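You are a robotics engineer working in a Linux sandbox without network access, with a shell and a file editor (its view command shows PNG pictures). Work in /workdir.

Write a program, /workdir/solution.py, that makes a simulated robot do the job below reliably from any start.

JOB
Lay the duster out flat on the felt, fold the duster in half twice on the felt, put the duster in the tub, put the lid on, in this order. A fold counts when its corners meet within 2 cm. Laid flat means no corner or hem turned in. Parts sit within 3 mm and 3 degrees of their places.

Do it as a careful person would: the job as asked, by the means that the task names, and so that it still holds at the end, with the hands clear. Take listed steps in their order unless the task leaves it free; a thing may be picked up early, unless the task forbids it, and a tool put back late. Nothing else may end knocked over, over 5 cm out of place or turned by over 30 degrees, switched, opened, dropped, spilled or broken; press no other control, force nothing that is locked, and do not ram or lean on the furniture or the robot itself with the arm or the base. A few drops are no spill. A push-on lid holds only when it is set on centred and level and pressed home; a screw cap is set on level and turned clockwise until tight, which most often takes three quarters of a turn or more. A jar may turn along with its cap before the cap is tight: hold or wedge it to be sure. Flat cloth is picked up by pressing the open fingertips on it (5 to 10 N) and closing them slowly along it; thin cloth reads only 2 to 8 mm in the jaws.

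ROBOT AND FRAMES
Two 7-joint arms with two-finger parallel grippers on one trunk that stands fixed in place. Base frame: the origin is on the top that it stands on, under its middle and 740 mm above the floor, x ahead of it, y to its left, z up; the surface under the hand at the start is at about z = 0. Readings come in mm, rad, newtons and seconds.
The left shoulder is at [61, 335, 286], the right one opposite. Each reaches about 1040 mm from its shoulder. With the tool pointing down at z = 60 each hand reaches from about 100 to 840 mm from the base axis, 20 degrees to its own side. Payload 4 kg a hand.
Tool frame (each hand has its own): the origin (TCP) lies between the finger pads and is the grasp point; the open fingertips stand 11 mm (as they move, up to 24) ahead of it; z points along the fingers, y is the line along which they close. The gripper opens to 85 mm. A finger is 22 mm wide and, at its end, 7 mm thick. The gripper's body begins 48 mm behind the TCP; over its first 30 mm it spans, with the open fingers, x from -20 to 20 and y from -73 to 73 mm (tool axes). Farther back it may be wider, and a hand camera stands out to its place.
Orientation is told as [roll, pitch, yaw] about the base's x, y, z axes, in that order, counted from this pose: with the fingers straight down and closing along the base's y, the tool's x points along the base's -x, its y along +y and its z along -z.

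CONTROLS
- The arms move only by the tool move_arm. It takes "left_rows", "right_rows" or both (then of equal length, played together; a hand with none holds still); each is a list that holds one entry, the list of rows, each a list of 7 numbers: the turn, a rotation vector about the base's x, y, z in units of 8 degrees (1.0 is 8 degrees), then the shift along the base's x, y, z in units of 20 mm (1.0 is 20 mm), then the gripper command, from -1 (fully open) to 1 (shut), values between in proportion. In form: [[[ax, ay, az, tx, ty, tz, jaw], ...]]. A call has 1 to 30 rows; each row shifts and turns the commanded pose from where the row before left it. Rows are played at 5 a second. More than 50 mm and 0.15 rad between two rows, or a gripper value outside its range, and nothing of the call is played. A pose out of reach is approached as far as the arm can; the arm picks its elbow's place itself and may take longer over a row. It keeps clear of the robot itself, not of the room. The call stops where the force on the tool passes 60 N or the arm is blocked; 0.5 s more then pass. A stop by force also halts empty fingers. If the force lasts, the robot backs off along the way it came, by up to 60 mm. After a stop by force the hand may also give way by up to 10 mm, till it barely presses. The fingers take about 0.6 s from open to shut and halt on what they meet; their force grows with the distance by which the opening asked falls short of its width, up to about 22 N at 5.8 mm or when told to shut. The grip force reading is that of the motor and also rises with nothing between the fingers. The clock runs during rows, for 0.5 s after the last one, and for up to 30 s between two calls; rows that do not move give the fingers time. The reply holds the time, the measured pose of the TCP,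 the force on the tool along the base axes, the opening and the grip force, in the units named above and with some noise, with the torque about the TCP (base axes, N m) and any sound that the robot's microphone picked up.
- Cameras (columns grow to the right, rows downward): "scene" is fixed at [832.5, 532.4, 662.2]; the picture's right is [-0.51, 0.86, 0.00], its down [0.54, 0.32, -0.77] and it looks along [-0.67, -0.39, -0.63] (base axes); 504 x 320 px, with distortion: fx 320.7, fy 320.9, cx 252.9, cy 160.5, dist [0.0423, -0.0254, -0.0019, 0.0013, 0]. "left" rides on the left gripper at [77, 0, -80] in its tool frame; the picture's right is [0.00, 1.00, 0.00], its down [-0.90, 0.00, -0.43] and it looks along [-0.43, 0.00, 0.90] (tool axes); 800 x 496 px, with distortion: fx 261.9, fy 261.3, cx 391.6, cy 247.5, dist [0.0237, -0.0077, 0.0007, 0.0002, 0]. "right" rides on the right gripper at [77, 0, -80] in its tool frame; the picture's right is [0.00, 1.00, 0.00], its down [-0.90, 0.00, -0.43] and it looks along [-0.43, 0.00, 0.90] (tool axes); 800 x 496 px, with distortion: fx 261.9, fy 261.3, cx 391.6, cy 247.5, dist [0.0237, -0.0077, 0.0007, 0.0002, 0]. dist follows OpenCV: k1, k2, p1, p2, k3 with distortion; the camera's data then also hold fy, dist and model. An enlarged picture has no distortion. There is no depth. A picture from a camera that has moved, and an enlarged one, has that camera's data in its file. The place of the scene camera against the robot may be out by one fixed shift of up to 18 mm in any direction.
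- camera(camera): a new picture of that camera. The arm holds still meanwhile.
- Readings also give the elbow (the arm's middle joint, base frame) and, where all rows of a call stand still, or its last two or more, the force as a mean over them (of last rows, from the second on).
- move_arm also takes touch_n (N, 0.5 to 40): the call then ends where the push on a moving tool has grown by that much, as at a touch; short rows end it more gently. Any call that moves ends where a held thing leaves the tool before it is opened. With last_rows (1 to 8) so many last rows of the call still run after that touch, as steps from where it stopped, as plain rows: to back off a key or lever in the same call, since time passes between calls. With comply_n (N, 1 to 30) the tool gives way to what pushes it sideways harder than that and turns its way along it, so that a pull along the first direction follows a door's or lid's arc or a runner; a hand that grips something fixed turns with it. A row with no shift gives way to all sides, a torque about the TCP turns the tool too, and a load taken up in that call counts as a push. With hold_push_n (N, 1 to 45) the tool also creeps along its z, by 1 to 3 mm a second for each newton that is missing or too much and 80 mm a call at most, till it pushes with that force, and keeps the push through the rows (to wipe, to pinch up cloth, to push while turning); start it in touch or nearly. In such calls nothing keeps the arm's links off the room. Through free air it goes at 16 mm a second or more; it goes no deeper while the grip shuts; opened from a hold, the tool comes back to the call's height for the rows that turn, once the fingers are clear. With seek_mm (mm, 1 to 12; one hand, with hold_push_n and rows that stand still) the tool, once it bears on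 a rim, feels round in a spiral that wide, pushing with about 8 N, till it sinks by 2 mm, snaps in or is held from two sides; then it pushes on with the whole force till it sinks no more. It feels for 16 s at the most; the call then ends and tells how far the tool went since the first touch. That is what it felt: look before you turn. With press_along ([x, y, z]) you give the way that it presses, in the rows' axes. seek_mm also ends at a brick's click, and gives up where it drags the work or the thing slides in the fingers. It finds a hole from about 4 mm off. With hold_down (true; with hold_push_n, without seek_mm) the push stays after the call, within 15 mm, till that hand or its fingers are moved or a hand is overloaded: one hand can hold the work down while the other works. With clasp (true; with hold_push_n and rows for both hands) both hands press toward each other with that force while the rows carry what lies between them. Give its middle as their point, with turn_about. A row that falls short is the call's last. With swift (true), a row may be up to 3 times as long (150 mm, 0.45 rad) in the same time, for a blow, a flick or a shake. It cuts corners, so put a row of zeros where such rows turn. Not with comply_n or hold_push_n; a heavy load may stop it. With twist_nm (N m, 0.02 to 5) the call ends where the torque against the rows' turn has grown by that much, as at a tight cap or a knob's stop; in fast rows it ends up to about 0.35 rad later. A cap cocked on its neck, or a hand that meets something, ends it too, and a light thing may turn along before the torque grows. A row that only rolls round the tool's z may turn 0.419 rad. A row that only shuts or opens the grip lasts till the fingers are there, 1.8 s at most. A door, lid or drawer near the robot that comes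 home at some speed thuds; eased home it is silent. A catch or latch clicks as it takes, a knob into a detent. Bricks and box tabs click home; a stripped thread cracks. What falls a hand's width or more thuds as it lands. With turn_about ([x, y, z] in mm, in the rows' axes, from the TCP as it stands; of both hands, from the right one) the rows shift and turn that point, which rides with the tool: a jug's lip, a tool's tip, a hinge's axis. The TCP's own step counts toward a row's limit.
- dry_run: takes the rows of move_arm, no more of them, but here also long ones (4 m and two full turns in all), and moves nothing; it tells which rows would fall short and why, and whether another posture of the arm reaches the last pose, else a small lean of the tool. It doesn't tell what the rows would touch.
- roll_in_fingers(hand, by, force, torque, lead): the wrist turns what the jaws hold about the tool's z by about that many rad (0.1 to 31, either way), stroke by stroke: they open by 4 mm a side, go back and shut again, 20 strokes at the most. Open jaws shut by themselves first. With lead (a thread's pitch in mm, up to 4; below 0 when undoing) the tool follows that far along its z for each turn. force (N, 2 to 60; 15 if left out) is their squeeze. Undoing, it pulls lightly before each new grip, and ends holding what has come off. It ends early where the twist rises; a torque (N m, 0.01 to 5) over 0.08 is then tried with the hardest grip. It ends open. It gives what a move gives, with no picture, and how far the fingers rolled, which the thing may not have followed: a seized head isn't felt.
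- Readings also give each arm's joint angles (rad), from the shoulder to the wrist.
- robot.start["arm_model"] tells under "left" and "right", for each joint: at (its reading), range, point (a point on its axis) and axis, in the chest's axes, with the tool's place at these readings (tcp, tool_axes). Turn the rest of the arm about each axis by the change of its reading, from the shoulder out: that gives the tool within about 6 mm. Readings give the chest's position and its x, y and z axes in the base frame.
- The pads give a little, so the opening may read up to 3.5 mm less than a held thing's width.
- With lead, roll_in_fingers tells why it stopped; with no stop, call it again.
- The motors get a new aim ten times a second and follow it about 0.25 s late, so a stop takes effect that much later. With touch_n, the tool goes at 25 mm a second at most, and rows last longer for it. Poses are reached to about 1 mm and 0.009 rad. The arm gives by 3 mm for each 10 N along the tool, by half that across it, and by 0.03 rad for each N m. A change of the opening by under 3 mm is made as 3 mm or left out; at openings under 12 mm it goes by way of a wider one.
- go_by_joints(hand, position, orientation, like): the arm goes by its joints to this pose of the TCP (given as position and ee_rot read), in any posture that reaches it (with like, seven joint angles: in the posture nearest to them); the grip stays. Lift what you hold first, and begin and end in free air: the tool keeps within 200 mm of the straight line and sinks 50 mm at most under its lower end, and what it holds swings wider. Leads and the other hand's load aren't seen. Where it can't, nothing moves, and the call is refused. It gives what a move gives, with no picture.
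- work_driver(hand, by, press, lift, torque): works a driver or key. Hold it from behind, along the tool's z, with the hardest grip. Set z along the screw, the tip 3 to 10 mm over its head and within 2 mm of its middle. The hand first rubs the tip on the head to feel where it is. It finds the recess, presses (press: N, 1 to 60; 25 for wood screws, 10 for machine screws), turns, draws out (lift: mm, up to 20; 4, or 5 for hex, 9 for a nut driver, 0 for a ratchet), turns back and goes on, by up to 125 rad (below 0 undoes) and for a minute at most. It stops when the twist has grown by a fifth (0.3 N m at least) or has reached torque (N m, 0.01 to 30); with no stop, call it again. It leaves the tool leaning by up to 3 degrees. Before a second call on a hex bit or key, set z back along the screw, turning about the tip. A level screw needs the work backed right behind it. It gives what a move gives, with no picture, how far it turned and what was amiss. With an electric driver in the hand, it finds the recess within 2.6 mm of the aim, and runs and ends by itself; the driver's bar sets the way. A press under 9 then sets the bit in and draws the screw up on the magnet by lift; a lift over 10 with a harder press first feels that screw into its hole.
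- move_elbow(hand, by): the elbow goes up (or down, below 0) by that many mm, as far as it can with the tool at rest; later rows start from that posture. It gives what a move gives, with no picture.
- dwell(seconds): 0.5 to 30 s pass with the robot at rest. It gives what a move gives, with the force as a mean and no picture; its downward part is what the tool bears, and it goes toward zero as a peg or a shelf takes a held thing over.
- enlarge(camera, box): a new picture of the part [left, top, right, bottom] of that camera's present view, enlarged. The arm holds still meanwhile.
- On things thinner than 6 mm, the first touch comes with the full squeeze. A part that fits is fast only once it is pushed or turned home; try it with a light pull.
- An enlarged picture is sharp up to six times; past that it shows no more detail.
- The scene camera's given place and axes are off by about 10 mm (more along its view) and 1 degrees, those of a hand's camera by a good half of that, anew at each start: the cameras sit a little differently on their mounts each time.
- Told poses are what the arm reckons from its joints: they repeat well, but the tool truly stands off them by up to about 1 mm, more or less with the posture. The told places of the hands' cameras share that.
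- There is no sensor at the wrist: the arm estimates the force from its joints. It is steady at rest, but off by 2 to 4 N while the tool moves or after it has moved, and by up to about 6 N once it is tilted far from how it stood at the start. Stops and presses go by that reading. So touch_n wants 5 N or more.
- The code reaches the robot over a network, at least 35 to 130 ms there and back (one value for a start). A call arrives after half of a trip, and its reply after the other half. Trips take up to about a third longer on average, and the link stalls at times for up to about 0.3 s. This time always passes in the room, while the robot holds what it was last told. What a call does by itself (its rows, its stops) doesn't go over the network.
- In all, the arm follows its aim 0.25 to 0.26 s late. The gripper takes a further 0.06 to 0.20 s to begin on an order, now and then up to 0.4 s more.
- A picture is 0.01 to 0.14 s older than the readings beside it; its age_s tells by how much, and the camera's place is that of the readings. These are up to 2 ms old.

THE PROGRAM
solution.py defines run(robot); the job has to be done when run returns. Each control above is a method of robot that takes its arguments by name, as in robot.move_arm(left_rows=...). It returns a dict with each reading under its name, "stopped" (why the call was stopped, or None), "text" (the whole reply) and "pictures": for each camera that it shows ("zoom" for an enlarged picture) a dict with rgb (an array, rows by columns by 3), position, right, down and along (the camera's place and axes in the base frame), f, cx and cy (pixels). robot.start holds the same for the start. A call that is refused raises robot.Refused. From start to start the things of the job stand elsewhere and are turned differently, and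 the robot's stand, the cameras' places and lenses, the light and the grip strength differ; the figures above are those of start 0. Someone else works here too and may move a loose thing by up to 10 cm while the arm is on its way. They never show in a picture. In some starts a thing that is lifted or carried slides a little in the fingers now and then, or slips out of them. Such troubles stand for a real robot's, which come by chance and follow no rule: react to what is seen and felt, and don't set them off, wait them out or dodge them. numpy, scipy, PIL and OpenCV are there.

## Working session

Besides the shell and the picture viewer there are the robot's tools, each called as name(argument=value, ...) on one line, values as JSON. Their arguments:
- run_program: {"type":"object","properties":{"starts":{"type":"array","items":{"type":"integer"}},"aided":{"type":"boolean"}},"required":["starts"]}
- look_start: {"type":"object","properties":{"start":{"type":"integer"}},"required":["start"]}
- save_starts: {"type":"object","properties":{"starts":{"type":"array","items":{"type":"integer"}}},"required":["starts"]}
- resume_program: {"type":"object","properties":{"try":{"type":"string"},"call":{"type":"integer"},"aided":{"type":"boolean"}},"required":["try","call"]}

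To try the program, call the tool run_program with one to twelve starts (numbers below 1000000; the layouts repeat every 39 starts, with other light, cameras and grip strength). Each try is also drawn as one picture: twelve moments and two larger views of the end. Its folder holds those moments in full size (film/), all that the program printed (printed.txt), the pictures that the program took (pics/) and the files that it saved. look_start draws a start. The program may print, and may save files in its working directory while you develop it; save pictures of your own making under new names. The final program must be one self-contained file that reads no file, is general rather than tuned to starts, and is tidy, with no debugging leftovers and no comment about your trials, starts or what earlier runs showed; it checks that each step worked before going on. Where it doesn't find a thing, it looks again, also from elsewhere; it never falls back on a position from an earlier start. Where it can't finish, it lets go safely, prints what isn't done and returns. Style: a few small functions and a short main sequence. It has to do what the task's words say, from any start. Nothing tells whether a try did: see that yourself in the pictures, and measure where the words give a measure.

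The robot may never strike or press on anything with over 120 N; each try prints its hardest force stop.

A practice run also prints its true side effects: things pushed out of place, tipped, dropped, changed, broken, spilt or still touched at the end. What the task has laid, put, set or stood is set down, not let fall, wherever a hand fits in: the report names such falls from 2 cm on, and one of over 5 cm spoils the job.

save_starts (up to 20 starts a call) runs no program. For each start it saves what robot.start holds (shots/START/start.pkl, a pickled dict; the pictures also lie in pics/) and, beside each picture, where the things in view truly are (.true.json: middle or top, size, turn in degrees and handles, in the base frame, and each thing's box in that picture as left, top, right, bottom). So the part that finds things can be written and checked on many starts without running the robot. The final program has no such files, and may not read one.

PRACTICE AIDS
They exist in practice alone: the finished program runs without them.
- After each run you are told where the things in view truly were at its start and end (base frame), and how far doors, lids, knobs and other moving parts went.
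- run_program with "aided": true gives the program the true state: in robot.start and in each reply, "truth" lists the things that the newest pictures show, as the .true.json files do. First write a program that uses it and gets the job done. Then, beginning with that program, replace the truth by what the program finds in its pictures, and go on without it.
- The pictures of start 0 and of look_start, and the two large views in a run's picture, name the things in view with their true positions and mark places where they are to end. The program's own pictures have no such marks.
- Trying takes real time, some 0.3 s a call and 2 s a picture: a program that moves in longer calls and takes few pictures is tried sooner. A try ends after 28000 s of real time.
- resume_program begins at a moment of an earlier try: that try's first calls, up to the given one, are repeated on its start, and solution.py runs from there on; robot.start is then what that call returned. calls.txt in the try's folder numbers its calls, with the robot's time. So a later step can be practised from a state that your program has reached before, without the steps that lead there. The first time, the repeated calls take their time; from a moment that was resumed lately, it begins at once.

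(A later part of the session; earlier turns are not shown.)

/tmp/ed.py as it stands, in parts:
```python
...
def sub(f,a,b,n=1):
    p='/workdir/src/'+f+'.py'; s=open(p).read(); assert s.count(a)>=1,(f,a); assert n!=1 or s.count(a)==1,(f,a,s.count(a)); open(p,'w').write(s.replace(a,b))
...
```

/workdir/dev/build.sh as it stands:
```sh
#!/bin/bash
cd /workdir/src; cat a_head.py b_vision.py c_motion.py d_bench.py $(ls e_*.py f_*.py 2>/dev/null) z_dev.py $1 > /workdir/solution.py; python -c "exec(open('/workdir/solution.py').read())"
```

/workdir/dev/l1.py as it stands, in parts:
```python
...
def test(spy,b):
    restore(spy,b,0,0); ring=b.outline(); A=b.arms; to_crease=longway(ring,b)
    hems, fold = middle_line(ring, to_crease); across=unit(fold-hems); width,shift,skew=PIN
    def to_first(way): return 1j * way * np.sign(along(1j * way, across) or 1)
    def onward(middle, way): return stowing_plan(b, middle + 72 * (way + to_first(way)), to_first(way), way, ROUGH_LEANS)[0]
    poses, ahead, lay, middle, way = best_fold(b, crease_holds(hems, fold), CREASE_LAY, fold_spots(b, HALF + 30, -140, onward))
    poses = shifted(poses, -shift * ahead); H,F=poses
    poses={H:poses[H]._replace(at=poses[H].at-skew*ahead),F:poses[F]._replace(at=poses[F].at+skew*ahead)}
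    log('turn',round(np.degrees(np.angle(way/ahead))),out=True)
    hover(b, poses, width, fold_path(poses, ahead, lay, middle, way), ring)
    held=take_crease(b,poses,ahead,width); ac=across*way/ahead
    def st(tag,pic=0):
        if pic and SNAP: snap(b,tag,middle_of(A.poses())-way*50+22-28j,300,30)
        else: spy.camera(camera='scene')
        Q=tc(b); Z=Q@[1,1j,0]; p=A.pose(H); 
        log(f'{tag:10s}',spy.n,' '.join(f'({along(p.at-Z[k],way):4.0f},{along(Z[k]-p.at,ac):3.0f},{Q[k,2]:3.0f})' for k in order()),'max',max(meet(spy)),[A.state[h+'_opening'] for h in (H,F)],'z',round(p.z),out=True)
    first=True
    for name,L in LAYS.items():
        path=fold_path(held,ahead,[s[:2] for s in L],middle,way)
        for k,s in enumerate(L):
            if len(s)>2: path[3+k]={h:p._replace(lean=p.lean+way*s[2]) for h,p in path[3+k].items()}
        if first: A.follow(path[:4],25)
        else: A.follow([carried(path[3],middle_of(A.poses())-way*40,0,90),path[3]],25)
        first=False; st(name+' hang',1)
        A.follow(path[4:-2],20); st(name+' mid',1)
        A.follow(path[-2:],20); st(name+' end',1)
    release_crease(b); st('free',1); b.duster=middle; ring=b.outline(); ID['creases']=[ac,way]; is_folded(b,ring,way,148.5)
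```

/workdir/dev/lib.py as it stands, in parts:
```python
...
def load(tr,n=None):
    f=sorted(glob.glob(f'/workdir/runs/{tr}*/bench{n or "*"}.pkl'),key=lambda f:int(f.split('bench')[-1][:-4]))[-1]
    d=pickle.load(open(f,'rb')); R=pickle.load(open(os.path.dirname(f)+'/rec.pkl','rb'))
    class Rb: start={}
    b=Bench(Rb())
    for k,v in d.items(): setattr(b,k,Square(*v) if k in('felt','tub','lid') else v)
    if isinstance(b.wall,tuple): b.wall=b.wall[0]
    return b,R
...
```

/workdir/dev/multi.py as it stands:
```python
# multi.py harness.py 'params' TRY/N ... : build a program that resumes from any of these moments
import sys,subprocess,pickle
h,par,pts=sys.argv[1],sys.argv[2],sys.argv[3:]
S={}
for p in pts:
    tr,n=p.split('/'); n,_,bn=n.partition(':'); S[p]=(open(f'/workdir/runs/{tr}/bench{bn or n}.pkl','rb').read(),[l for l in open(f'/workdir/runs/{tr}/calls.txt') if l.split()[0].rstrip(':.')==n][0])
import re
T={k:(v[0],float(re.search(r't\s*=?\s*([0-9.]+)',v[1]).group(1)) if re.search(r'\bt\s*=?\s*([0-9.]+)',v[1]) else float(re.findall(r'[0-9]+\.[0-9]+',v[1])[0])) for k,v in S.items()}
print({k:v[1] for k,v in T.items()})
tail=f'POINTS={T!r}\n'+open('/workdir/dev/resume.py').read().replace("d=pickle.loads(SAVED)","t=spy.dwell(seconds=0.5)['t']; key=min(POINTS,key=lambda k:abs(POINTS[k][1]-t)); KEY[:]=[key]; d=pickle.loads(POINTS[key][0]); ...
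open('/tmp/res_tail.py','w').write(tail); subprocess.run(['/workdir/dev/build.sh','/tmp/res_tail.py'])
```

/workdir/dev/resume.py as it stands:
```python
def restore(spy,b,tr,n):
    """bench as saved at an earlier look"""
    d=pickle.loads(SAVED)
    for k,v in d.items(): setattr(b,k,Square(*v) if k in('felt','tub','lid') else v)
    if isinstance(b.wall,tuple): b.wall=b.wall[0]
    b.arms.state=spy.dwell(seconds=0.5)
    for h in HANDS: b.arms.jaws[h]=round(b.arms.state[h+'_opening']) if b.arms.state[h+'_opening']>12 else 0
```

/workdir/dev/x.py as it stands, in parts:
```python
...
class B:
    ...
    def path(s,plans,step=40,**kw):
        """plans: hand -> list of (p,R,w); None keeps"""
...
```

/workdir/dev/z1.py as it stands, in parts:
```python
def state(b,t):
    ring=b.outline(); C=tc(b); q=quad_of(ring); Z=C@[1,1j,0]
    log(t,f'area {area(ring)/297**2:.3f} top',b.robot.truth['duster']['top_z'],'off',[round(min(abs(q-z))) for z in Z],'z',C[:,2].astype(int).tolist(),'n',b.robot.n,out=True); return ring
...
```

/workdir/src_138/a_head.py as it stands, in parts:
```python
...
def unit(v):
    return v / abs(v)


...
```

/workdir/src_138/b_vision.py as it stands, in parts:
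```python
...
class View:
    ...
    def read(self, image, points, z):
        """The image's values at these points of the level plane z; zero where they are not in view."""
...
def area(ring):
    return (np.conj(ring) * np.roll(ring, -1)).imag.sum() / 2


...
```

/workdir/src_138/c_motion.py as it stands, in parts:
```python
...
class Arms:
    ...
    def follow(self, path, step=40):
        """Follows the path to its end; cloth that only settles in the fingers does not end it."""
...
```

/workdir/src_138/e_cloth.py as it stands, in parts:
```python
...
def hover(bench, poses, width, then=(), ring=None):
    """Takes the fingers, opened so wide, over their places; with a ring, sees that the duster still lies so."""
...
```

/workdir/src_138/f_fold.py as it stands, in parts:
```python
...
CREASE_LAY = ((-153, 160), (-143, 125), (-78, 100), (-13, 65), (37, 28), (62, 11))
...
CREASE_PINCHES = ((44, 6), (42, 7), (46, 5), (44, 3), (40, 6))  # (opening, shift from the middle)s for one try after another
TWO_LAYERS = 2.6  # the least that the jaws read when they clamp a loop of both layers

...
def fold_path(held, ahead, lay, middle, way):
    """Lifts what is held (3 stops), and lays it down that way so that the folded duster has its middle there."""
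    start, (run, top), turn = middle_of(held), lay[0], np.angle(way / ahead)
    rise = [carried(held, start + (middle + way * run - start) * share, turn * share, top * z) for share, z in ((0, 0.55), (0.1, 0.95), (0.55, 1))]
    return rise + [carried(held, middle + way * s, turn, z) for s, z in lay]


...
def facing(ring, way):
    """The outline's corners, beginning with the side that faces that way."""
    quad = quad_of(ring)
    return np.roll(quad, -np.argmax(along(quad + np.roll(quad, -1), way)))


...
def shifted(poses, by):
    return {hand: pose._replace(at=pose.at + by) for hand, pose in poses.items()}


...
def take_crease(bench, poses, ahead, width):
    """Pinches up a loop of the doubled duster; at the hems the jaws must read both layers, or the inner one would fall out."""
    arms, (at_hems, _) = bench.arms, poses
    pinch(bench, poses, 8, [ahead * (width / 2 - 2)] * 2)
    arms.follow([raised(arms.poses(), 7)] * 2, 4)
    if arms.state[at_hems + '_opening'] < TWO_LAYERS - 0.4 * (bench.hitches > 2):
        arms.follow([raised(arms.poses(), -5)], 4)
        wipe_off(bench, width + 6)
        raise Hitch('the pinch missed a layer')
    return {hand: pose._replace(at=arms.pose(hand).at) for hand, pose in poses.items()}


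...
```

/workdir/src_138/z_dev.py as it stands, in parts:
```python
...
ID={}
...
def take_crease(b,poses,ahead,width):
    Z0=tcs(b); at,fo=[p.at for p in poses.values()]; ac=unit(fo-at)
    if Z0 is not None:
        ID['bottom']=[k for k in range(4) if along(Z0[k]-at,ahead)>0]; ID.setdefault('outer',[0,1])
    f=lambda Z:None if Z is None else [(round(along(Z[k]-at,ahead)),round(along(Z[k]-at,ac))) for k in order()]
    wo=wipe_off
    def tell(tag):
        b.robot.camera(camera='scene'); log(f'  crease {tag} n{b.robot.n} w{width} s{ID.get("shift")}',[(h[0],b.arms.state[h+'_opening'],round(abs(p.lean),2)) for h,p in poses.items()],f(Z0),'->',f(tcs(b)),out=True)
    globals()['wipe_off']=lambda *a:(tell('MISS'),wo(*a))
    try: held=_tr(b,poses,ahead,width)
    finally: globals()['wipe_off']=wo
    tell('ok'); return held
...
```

View /workdir/view/m.png

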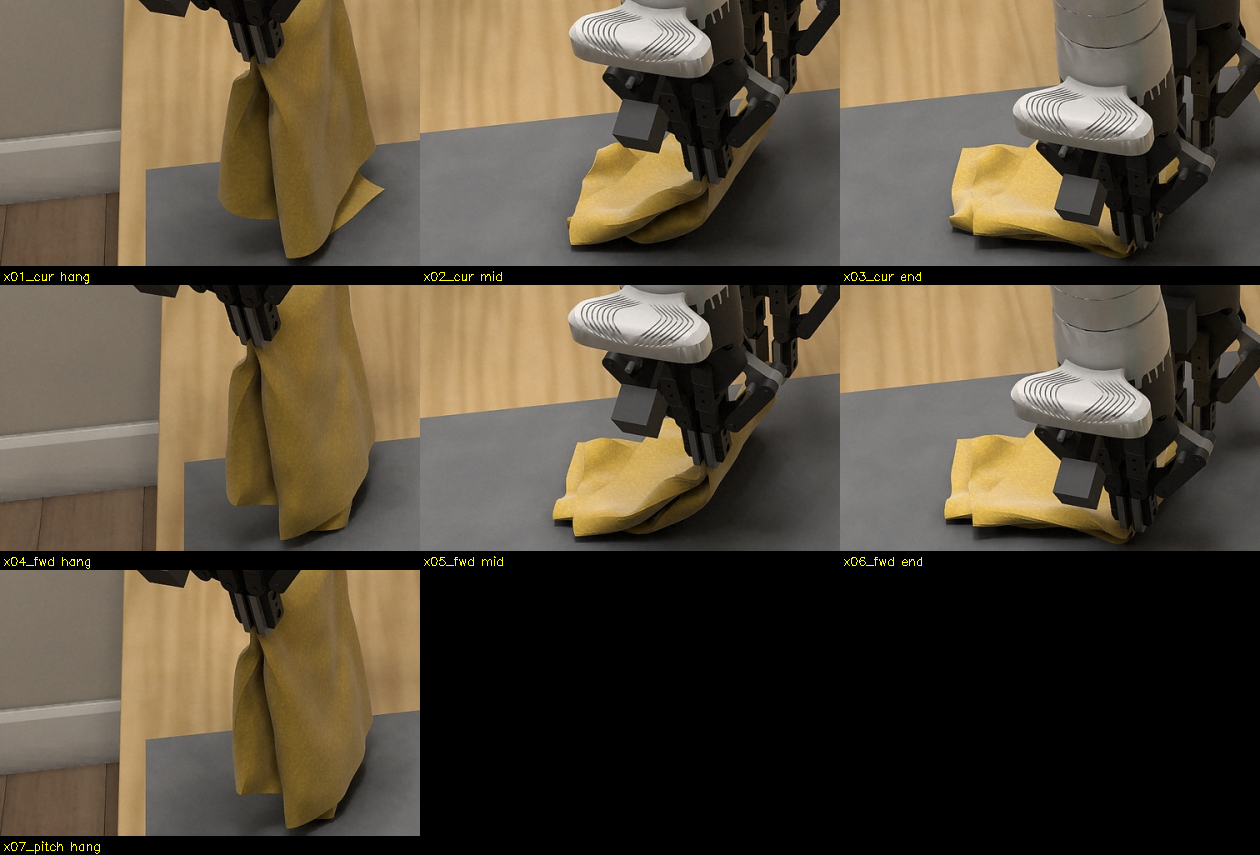

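```bash
cd /workdir; cat > /tmp/e.py <<'EOF'
exec(open('/workdir/dev/ed.py').read())
sub('f_fold.py',"TWO_LAYERS = 2.6  # the least that the jaws read when they clamp a loop of both layers","TWO_LAYERS = (2.6, 5.8)  # what the jaws read when they clamp a loop of both layers")
sub('f_fold.py',"    if arms.state[at_hems + '_opening'] < TWO_LAYERS - 0.4 * (bench.hitches > 2):","    if not TWO_LAYERS[0] - 0.4 * (bench.hitches > 2) <= arms.state[at_hems + '_opening'] <= TWO_LAYERS[1] + (bench.hitches > 2):")
sub('z_dev.py',"ID.setdefault('outer',[0,1])","ID.setdefault('outer',[max(ks,key=lambda k:b.robot.truth['duster']['own_corners'][k][2]) for ks in (ID['bottom'],[k for k in range(4) if k not in ID['bottom']])])")
EOF
cat dev/ed.py; python /tmp/e.py
python - <<'EOF'
s=open('/workdir/dev/l1.py').read()
s=s.replace("""    hover(b, poses, width, fold_path(poses, ahead, lay, middle, way), ring)
    held=take_crease(b,poses,ahead,width); ac=across*way/ahead
""","""    for k,(width,sh) in enumerate(TRIES):
        P=shifted(poses,-sh*ahead); hover(b, P, width, fold_path(poses, ahead, lay, middle, way))
        with suppress(Hitch):
            held=take_crease(b,P,ahead,width); break
    else: return
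    ac=across*way/ahead
""").replace("SNAP=0","SNAP=0\nTRIES=[(44,0),(42,1),(46,-1),(44,2)]").replace("        A.follow(path[-2:],20)","        with suppress(Hitch): A.follow(path[-2:],20)\n        pass")
open('/workdir/dev/l1.py','w').write(s)
EOF
cat > /tmp/par.txt <<'EOF'
SNAP=0
PIN=(44,5,1.5)
LAYS={'cur':CREASE_LAY,
'fwd':((-185,160),(-150,140),(-80,105),(-13,65),(37,28),(62,11)),
'pitch':((-153,160,0),(-143,125,0),(-78,100,.1),(-13,65,.3),(37,28,.4),(62,10,.4)),
'back':((-100,160),(-130,125),(-150,100),(-13,65),(37,28),(62,11)),
'cur2':CREASE_LAY}
EOF
python dev/multi.py l1.py "$(cat /tmp/par.txt)" 138_start119/87
```

```text
import re
def sub(f,a,b,n=1):
    p='/workdir/src/'+f+'.py'; s=open(p).read(); assert s.count(a)>=1,(f,a); assert n!=1 or s.count(a)==1,(f,a,s.count(a)); open(p,'w').write(s.replace(a,b))
def func(f,name,new):
    p='/workdir/src/'+f+'.py'; s=open(p).read(); m=re.search(r'^def '+name+r'\(.*?(?=^\S|\Z)',s[:],re.S|re.M)
    i=s.index('\ndef '+name+'(')+1; m=re.search(r'\n\n\n(?=\S)',s[i:]); j=i+m.start() if m else len(s.rstrip('\n'))
    open(p,'w').write(s[:i]+new.strip('\n')+s[j:] if new.strip() else s[:i]+s[j+3:])
{'138_start119/87': 175.5}
Traceback (most recent call last):
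  File "/tmp/e.py", line 2, in <module>
    sub('f_fold.py',"TWO_LAYERS = 2.6  # the least that the jaws read when they clamp a loop of both layers","TWO_LAYERS = (2.6, 5.8)  # what the jaws read when they clamp a loop of both layers")
    ~~~^^^^^^^^^^^^^^^^^^^^^^^^^^^^^^^^^^^^^^^^^^^^^^^^^^^^^^^^^^^^^^^^^^^^^^^^^^^^^^^^^^^^^^^^^^^^^^^^^^^^^^^^^^^^^^^^^^^^^^^^^^^^^^^^^^^^^^^^^^^^^^^^^^^^^^^^^^^^^^^^^^^^^^^^^^^^^^^^^^^^^^^^^^^^
  File "<string>", line 3, in sub
FileNotFoundError: [Errno 2] No such file or directory: '/workdir/src/f_fold.py.py'
```

resume_program(try="138_start119", call=87, aided=true)

```text
start 119: the program ran to its end; ended at 249 s after 50 calls; force stops 0; side effects: none; picture: runs/141_start119/film.png
truly, at the start (base frame, mm): duster middle [199.0, 77.0, 17.0], its own corners [[311.0, 62.0, 5.0], [261.0, -10.0, 6.0], [125.0, 131.0, 1.0], [252.0, 153.0, 4.0]], 29% lying open; felt top [474.0, 276.0, 0.0], turned 45.0 degrees; duster tub top [768.0, 477.0, 4.0], turned 46.0 degrees; tub middle [768.0, 477.0, 25.0], turned 46.0 degrees; tub lid middle [545.0, 630.0, 17.0], turned -54.0 degrees
truly, at the end (base frame, mm): duster middle [419.0, 272.0, 6.0], its own corners [[432.0, 160.0, 1.0], [451.0, 194.0, 4.0], [354.0, 200.0, 3.0], [337.0, 194.0, 1.0]], 32% lying open; felt top [474.0, 276.0, 0.0], turned 45.0 degrees; duster tub top [768.0, 477.0, 4.0], turned 46.0 degrees; tub middle [768.0, 477.0, 25.0], turned 46.0 degrees; tub lid middle [545.0, 630.0, 17.0], turned -54.0 degrees
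[7] turn -1
[39]   crease ok n12 w44 sNone [('r', 10.8, (0.0)), ('l', 4.1, (0.22))] [(155, -9), (146, -10), (-140, -18), (-140, -12)] -> [(155, -13), (144, -13), (-98, -14), (-104, -5)]
[60] cur hang   14 ( -56, 63,  5) (  -5,-14, 30) (   2, -3, 41) (  -5, 57,  1) max 96 [10.8, 4.1] z 160
[76] cur mid    16 (  76, 59,  1) (  88,-21,  1) ( 101, -8,  4) ( 125, 56,  4) max 86 [10.8, 4.1] z 66
[90] cur end    18 ( 152, 60,  1) ( 119,-20,  1) ( 122, -4,  2) ( 152, 63, 10) max 90 [10.8, 4.1] z 11
[110] fwd hang   20 (  -1, 48,  1) (   3,-14, 29) (  11, -5, 42) (  11, 65,  1) max 84 [10.8, 4.1] z 160
[130] fwd mid    22 ( 164, 68,  1) (  92,-22,  1) (  95, -8,  1) ( 133, 64,  3) max 116 [10.8, 4.1] z 65
[140] fwd end    24 ( 190, 75,  1) ( 122,-19,  1) ( 121, -6,  2) ( 156, 70,  5) max 116 [10.8, 4.3] z 10
[159] pitch hang 26 (  32, 70,  1) (   1,-16, 30) (   3, -3, 44) (   8, 66,  3) max 96 [10.8, 4.1] z 161
[173] pitch mid  28 ( 160, 70,  1) (  94,-18,  1) (  96, -8,  2) ( 131, 66,  5) max 110 [10.8, 4.1] z 64
[184] pitch end  30 ( 184, 74,  1) ( 117,-16,  1) ( 119, -4,  2) ( 152, 70,  6) max 113 [10.8, 4.1] z 10
[203] back hang  32 (  33, 73,  1) (   3,-15, 30) (   1, -7, 44) (   8, 65,  2) max 98 [10.8, 3.6] z 161
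[223] back mid   34 ( 120, 75,  1) (  74,-16,  1) (  95,-12,  1) (  89, 60,  2) max 102 [10.8, 3.6] z 65
[233] back end   36 ( 174, 68,  1) ( 117,-25,  1) ( 118, -7,  2) ( 139, 68, 10) max 108 [10.8, 4.1] z 11
[246] cur2 hang  38 (  13, 85,  1) (   4,-16, 30) (   9, -0, 43) (  -5, 80,  2) max 106 [10.8, 3.6] z 161
[254] cur2 mid   40 ( 143, 73,  1) (  89,-21,  1) (  98, -9,  1) ( 129, 76,  3) max 108 [10.8, 3.6] z 64
[260] cur2 end   42 ( 182, 62,  1) ( 123,-22,  1) ( 121, -2,  2) ( 153, 89,  3) max 115 [10.8, 4.1] z 12
[265] free       45 ( 182, 62,  1) ( 124,-21,  1) ( 123, -3,  3) ( 154, 89,  4) max 114 [18.0, 18.0] z 83
[270]   folded? 148 0 n48 len 197 wid 193 way 105 [39, 97, 18, 101, 88, 114] [(-19, -80), (9, -108), (73, -49), (91, -50)]
[270]   packet 0 sNone SPREAD 114 [(36, -30), (-22, 53), (-23, 35), (8, -57)]
[271] end t 248.9 calls 50 [(0.49), (0.31)]
```

```bash
cd /workdir; sed -i "s/f_fold.py'/f_fold'/; s/z_dev.py'/z_dev'/" /tmp/e.py; python /tmp/e.py && sed -i "s/TRIES=\[.*/TRIES=[(42,1),(46,-1),(44,2),(40,0)]/" dev/l1.py && python dev/multi.py l1.py "$(cat /tmp/par.txt)" 138_start119/87; grep -n "crease" runs/138_start119/log.txt | head -20
```

```text
{'138_start119/87': 175.5}
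30:[347]   crease ok n96 w50 s3 [('r', 3.6, (0.0)), ('l', 2.9, (0.22))] [(143, -13), (152, -12), (-143, -9), (-143, -15)] -> [(137, -21), (151, -20), (-102, -3), (-95, -12)]
176:[1846]   crease ok n523 w44 s0 [('l', 1.9, (0.0)), ('r', 3.6, (0.34))] [(143, -10), (147, -2), (-143, -7), (-143, -21)] -> [(143, -13), (148, -4), (-109, -9), (-106, -28)]
```

```bash
cd /workdir; sed -i 's/PIN=(44,5,1.5)/PIN=(44,3,1.5);TRIES=[(50,0),(42,1),(46,-1),(40,0)]/' /tmp/par.txt; python dev/multi.py l1.py "$(cat /tmp/par.txt)" 138_start119/87
```

```text
{'138_start119/87': 175.5}
```

resume_program(try="138_start119", call=87, aided=true)

```text
start 119: the program ran to its end; ended at 277 s after 66 calls; force stops 0; side effects: none; picture: runs/142_start119/film.png
truly, at the start (base frame, mm): duster middle [199.0, 77.0, 17.0], its own corners [[311.0, 62.0, 5.0], [261.0, -10.0, 6.0], [125.0, 131.0, 1.0], [252.0, 153.0, 4.0]], 29% lying open; felt top [474.0, 276.0, 0.0], turned 45.0 degrees; duster tub top [768.0, 477.0, 4.0], turned 46.0 degrees; tub middle [768.0, 477.0, 25.0], turned 46.0 degrees; tub lid middle [545.0, 630.0, 17.0], turned -54.0 degrees
truly, at the end (base frame, mm): duster middle [389.0, 292.0, 6.0], its own corners [[333.0, 193.0, 1.0], [354.0, 212.0, 9.0], [339.0, 219.0, 6.0], [362.0, 244.0, 1.0]], 28% lying open; felt top [474.0, 276.0, 0.0], turned 45.0 degrees; duster tub top [768.0, 477.0, 4.0], turned 46.0 degrees; tub middle [768.0, 477.0, 25.0], turned 46.0 degrees; tub lid middle [545.0, 630.0, 17.0], turned -54.0 degrees
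[8] turn -1
[43]   crease MISS n13 w50 sNone [('r', 11.5, (0.0)), ('l', 3.1, (0.22))] [(144, -10), (153, -9), (-142, -19), (-142, -12)] -> [(137, -23), (152, -22), (-96, -13), (-101, -6)]
[131]   crease ok n28 w46 sNone [('r', 5.3, (0.0)), ('l', 3.6, (0.22))] [(136, -23), (151, -22), (-97, -14), (-102, -6)] -> [(132, -24), (147, -22), (-82, -17), (-83, -12)]
[149] cur hang   30 ( -64,  5, 61) ( -15,-26, 32) (  -2,-10, 57) (  -6, -7, 49) max 64 [5.3, 3.6] z 160
[163] cur mid    32 (  26, 17,  1) (  94,-21,  1) (  75,-13,  2) (  80, -6,  2) max 78 [5.3, 3.6] z 64
[172] cur end    34 (  73, 19,  1) ( 123,-23,  1) ( 103,-13,  2) ( 108, -7,  2) max 66 [5.5, 3.6] z 12
[189] fwd hang   36 ( -37,  4, 63) ( -15,-26, 31) (  -5,-11, 57) (  -6, -5, 48) max 49 [5.3, 3.6] z 160
[201] fwd mid    38 (  46, 16,  1) (  99,-22,  1) (  80,-11,  4) (  85, -1,  2) max 65 [5.3, 3.6] z 64
[211] fwd end    40 (  78, 17,  1) ( 122,-25,  1) ( 103,-12,  2) ( 108, -4,  2) max 61 [5.5, 3.6] z 12
[227] pitch hang 42 ( -37,  6, 62) (  -7,-25, 30) (  -3, -9, 56) (  -4, -1, 46) max 54 [5.3, 3.6] z 160
[242] pitch mid  44 (  46, 16,  1) (  93,-24,  1) (  75,-12,  5) (  81, -2,  3) max 62 [5.3, 3.6] z 65
[251] pitch end  46 (  76, 16,  1) ( 120,-26,  1) ( 102,-13,  3) ( 108, -4,  4) max 60 [5.5, 3.6] z 11
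[261] back hang  48 ( -35, 11, 58) (  -5,-23, 28) (   1, -8, 55) (   2,  3, 44) max 54 [4.8, 3.6] z 159
[270] back mid   50 (  35, 19,  1) (  68,-20,  1) (  77,-15,  2) (  84, -2,  1) max 55 [4.8, 3.6] z 64
[276] back end   52 (  76, 19,  1) ( 112,-25,  1) ( 103,-13, 14) ( 109, -2, 15) max 57 [5.3, 3.6] z 12
[285] cur2 hang  54 ( -40,  7, 62) ( -23,-25, 32) (  -3,-10, 56) (   1,  1, 46) max 47 [4.8, 3.6] z 161
[293] cur2 mid   56 (  56, 21,  1) ( 101,-22,  1) (  80,-12,  9) (  89,  3,  9) max 61 [4.8, 3.6] z 63
[300] cur2 end   58 (  82, 16,  1) ( 124,-24,  1) ( 102,-13,  5) ( 111,  0,  9) max 58 [5.3, 3.6] z 12
[307] free       61 (  82, 16,  1) ( 124,-25,  1) ( 100,-12,  6) ( 111,  0,  9) max 59 [18.5, 17.5] z 81
[311]   folded? 148 0 n64 len 163 wid 163 way 105 [29, 17, 34, 59, 27, 34] [(38, -35), (54, -64), (67, -53), (80, -77)]
[311]   packet 0 sNone SPREAD 59 [(-22, -22), (19, 20), (-4, 7), (7, -5)]
[312] end t 276.0 calls 66 [(0.49), (0.27)]
```

```bash
cd /workdir; ls runs/142_start119 runs/142_start119/pics | head -60; grep -h "folded? 297 1" runs/13[0-8]_*/log.txt runs/12*_*/log.txt runs/10*_*/log.txt 2>/dev/null | wc -l; for d in runs/*_start*; do l=$(grep -m1 -B1 "folded? 297 1" $d/log.txt 2>/dev/null | head -1); if [ -n "$l" ] && ! head -3 $d/log.txt | grep -q "_start"; then echo "$d $l" | cut -c1-70; fi; done | awk '{t=$5; sub("t","",t); print t, $1}' | sort -n | head -50
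```

```text
runs/142_start119:
bench5.pkl
bench64.pkl
calls.txt
film
film.png
log.txt
pics
printed.txt
rec.pkl
solution.py
x0065_packet.png

runs/142_start119/pics:
112_zoom.json
112_zoom.png
117_zoom.json
117_zoom.png
126_scene.json
126_scene.png
143_scene.json
143_scene.png
145_scene.json
145_scene.png
147_scene.json
147_scene.png
149_scene.json
149_scene.png
151_scene.json
151_scene.png
153_scene.json
153_scene.png
155_scene.json
155_scene.png
157_scene.json
157_scene.png
159_scene.json
159_scene.png
161_scene.json
161_scene.png
163_scene.json
163_scene.png
165_scene.json
165_scene.png
167_scene.json
167_scene.png
169_scene.json
169_scene.png
171_scene.json
171_scene.png
173_scene.json
173_scene.png
176_scene.json
176_scene.png
179_zoom.json
179_zoom.png
180_scene.json
180_scene.png
181_zoom.json
181_zoom.png
39
175 runs/138_start119
209 runs/138_start143
221 runs/138_start136
254 runs/132_start104
256 runs/138_start129
271 runs/097_start14
291 runs/132_start92
304 runs/075_start2
310 runs/132_start83
337 runs/138_start148
402 runs/098_start56
403 runs/096_start6
407 runs/080_start10
418 runs/132_start98
425 runs/097_start9
443 runs/098_start51
460 runs/098_start55
490 runs/098_start46
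501 runs/098_start53
515 runs/138_start122
530 runs/098_start59
531 runs/138_start137
542 runs/096_start10
554 runs/138_start134
559 runs/098_start41
634 runs/098_start60
712 runs/097_start17
737 runs/138_start145
751 runs/098_start61
769 runs/098_start39
835 runs/138_start126
845 runs/132_start80
969 runs/132_start112
```

```bash
cd /workdir; python - <<'EOF'
import cv2,numpy as np,json
ims=[]
for n,name in (('112_zoom','strip'),('179_zoom','packet')):
    im=cv2.imread(f'runs/142_start119/pics/{n}.png'); ims.append(cv2.resize(im,(800,int(800*im.shape[0]/im.shape[1]))))
row=[]
for n in (126,143,145,147):
    im=cv2.imread(f'runs/142_start119/pics/{n}_scene.png'); c=im[90:230,130:330]; row.append(cv2.resize(c,(400,280),interpolation=cv2.INTER_CUBIC))
cv2.imwrite('view/m.png',np.vstack([np.hstack(ims),np.hstack(row)]))
EOF
```

```text
(no output)
```

View /workdir/view/m.png

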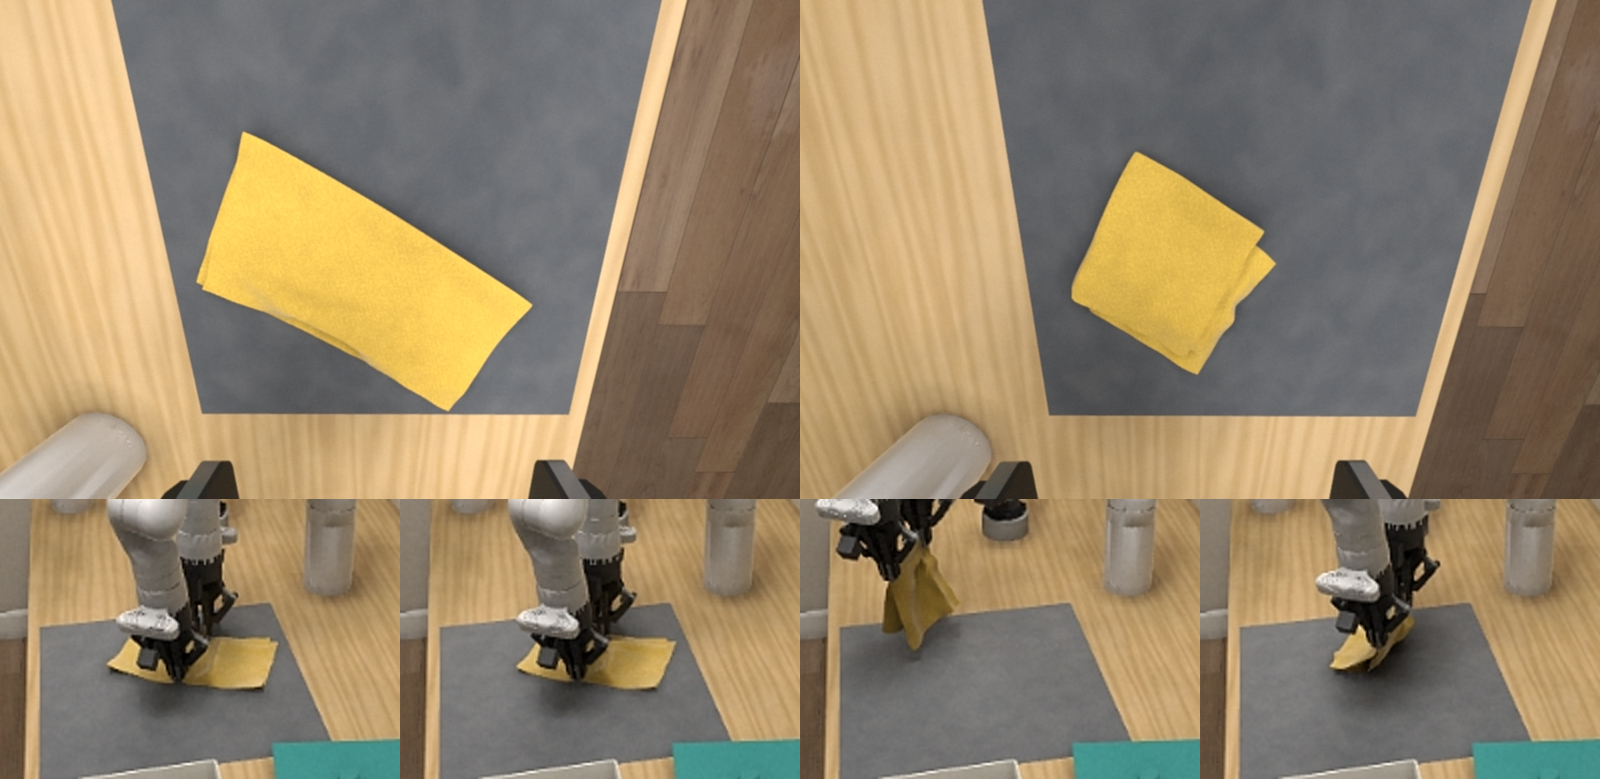

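```bash
cd /workdir; cat > dev/roc.py <<'EOF'
import glob,pickle,sys,numpy as np,cv2
src=''.join(open(f'/workdir/src/{f}.py').read() for f in ('a_head','b_vision','c_motion','d_bench','e_cloth','f_fold','f_tub')); exec(src)
rows=[]
for p in sorted(glob.glob('/workdir/runs/*/rec.pkl')):
    try: R=pickle.load(open(p,'rb'))
    except Exception as e: continue
    for r in R:
        for way,width,ok in r.get('checks',[]):
            if width<200 and r['truth'] and 'own_corners' in r['truth']:
                ring=r['ring']; C=np.array(r['truth']['own_corners']); Z=C@[1,1j,0]
                D=np.linalg.norm(C[:,None]-C[None],axis=2).max()
                quad=facing(ring,way); local=(ring-quad[:2].mean())/(1j*unit(quad[1]-quad[0]))
                rows.append((D,p.split('/')[3],r['n'],local.real.max(),np.ptp(local.imag),area(ring)/148.5**2,ok,r,way))
rows.sort(key=lambda r:r[0])
for r in rows:
    if r[0]<75: print(f'{r[0]:4.0f} {r[1]:14s} n{r[2]:<4d} len {r[3]:.0f} wid {r[4]:.0f} area {r[5]:.2f} ok {int(r[6])}')
print(len(rows)); pickle.dump(rows,open('/tmp/roc.pkl','wb'))
EOF
python dev/roc.py
```

```text
   7 075_start2     n25   len 152 wid 159 area 1.02 ok 1
  15 132_start98    n256  len 156 wid 155 area 1.03 ok 1
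  15 132_start98    n272  len 156 wid 155 area 1.03 ok 1
  15 132_start98    n288  len 156 wid 154 area 1.03 ok 1
  16 098_start41    n354  len 151 wid 154 area 1.00 ok 1
  16 097_start17    n371  len 152 wid 154 area 1.01 ok 1
  17 138_start148   n557  len 153 wid 153 area 1.01 ok 1
  18 098_start41    n335  len 155 wid 151 area 1.01 ok 1
  18 132_start92    n177  len 151 wid 152 area 1.01 ok 1
  19 133_start61    n23   len 151 wid 150 area 1.01 ok 1
  19 121_start61    n24   len 151 wid 152 area 1.01 ok 1
  19 122_start61    n5    len 151 wid 151 area 1.00 ok 1
  19 123_start61    n5    len 151 wid 151 area 1.00 ok 1
  19 124_start61    n5    len 151 wid 151 area 1.00 ok 1
  19 125_start61    n5    len 151 wid 151 area 1.00 ok 1
  19 126_start61    n5    len 151 wid 151 area 1.00 ok 1
  19 127_start61    n5    len 151 wid 151 area 1.00 ok 1
  19 128_start61    n5    len 151 wid 151 area 1.00 ok 1
  19 131_start61    n5    len 151 wid 151 area 1.00 ok 1
  19 133_start61    n5    len 151 wid 151 area 1.00 ok 1
  19 098_start41    n373  len 151 wid 164 area 0.99 ok 0
  19 133_start61    n14   len 151 wid 150 area 1.01 ok 1
  19 080_start10    n274  len 152 wid 161 area 1.01 ok 1
  19 080_start10    n297  len 147 wid 163 area 0.94 ok 1
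  20 133_start61    n41   len 151 wid 151 area 1.01 ok 1
  20 133_start61    n32   len 151 wid 150 area 1.01 ok 1
  20 138_start126   n481  len 149 wid 162 area 1.02 ok 0
  21 098_start39    n499  len 152 wid 154 area 1.00 ok 1
  21 138_start137   n307  len 153 wid 151 area 0.98 ok 1
  21 108_start61    n49   len 161 wid 149 area 1.02 ok 0
  22 080_start10    n320  len 146 wid 166 area 0.93 ok 0
  27 098_start46    n287  len 151 wid 160 area 1.02 ok 1
  28 132_start104   n154  len 150 wid 150 area 0.96 ok 1
  29 098_start61    n417  len 157 wid 158 area 1.00 ok 1
  29 098_start61    n436  len 159 wid 163 area 1.02 ok 0
  30 098_start51    n236  len 147 wid 160 area 0.96 ok 1
  32 098_start51    n256  len 151 wid 164 area 0.99 ok 0
  33 098_start59    n357  len 160 wid 165 area 0.99 ok 0
  33 138_start119   n104  len 154 wid 171 area 1.09 ok 0
  34 138_start129   n649  len 156 wid 171 area 1.08 ok 0
  36 098_start59    n338  len 158 wid 162 area 0.98 ok 1
  38 138_start136   n285  len 160 wid 160 area 1.06 ok 0
  39 138_start143   n370  len 155 wid 167 area 1.07 ok 0
  40 138_start122   n310  len 153 wid 163 area 1.04 ok 0
  44 132_start83    n218  len 152 wid 164 area 1.04 ok 0
  46 138_start143   n129  len 182 wid 158 area 1.07 ok 0
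  48 096_start10    n293  len 153 wid 165 area 1.09 ok 0
  51 098_start56    n240  len 165 wid 164 area 1.02 ok 0
  52 098_start60    n364  len 169 wid 166 area 1.03 ok 0
  57 106_start61    n47   len 155 wid 160 area 0.98 ok 1
  58 098_start55    n308  len 161 wid 161 area 0.97 ok 0
  58 098_start55    n288  len 149 wid 154 area 0.92 ok 1
  59 142_start119   n64   len 163 wid 163 area 1.09 ok 0
  70 138_start136   n574  len 167 wid 170 area 1.07 ok 0
  74 138_start129   n152  len 171 wid 182 area 1.15 ok 0
  74 113_start61    n24   len 165 wid 184 area 1.09 ok 0
  74 098_start51    n400  len 178 wid 173 area 1.08 ok 0
  75 138_start143   n541  len 179 wid 167 area 1.11 ok 0
74
```

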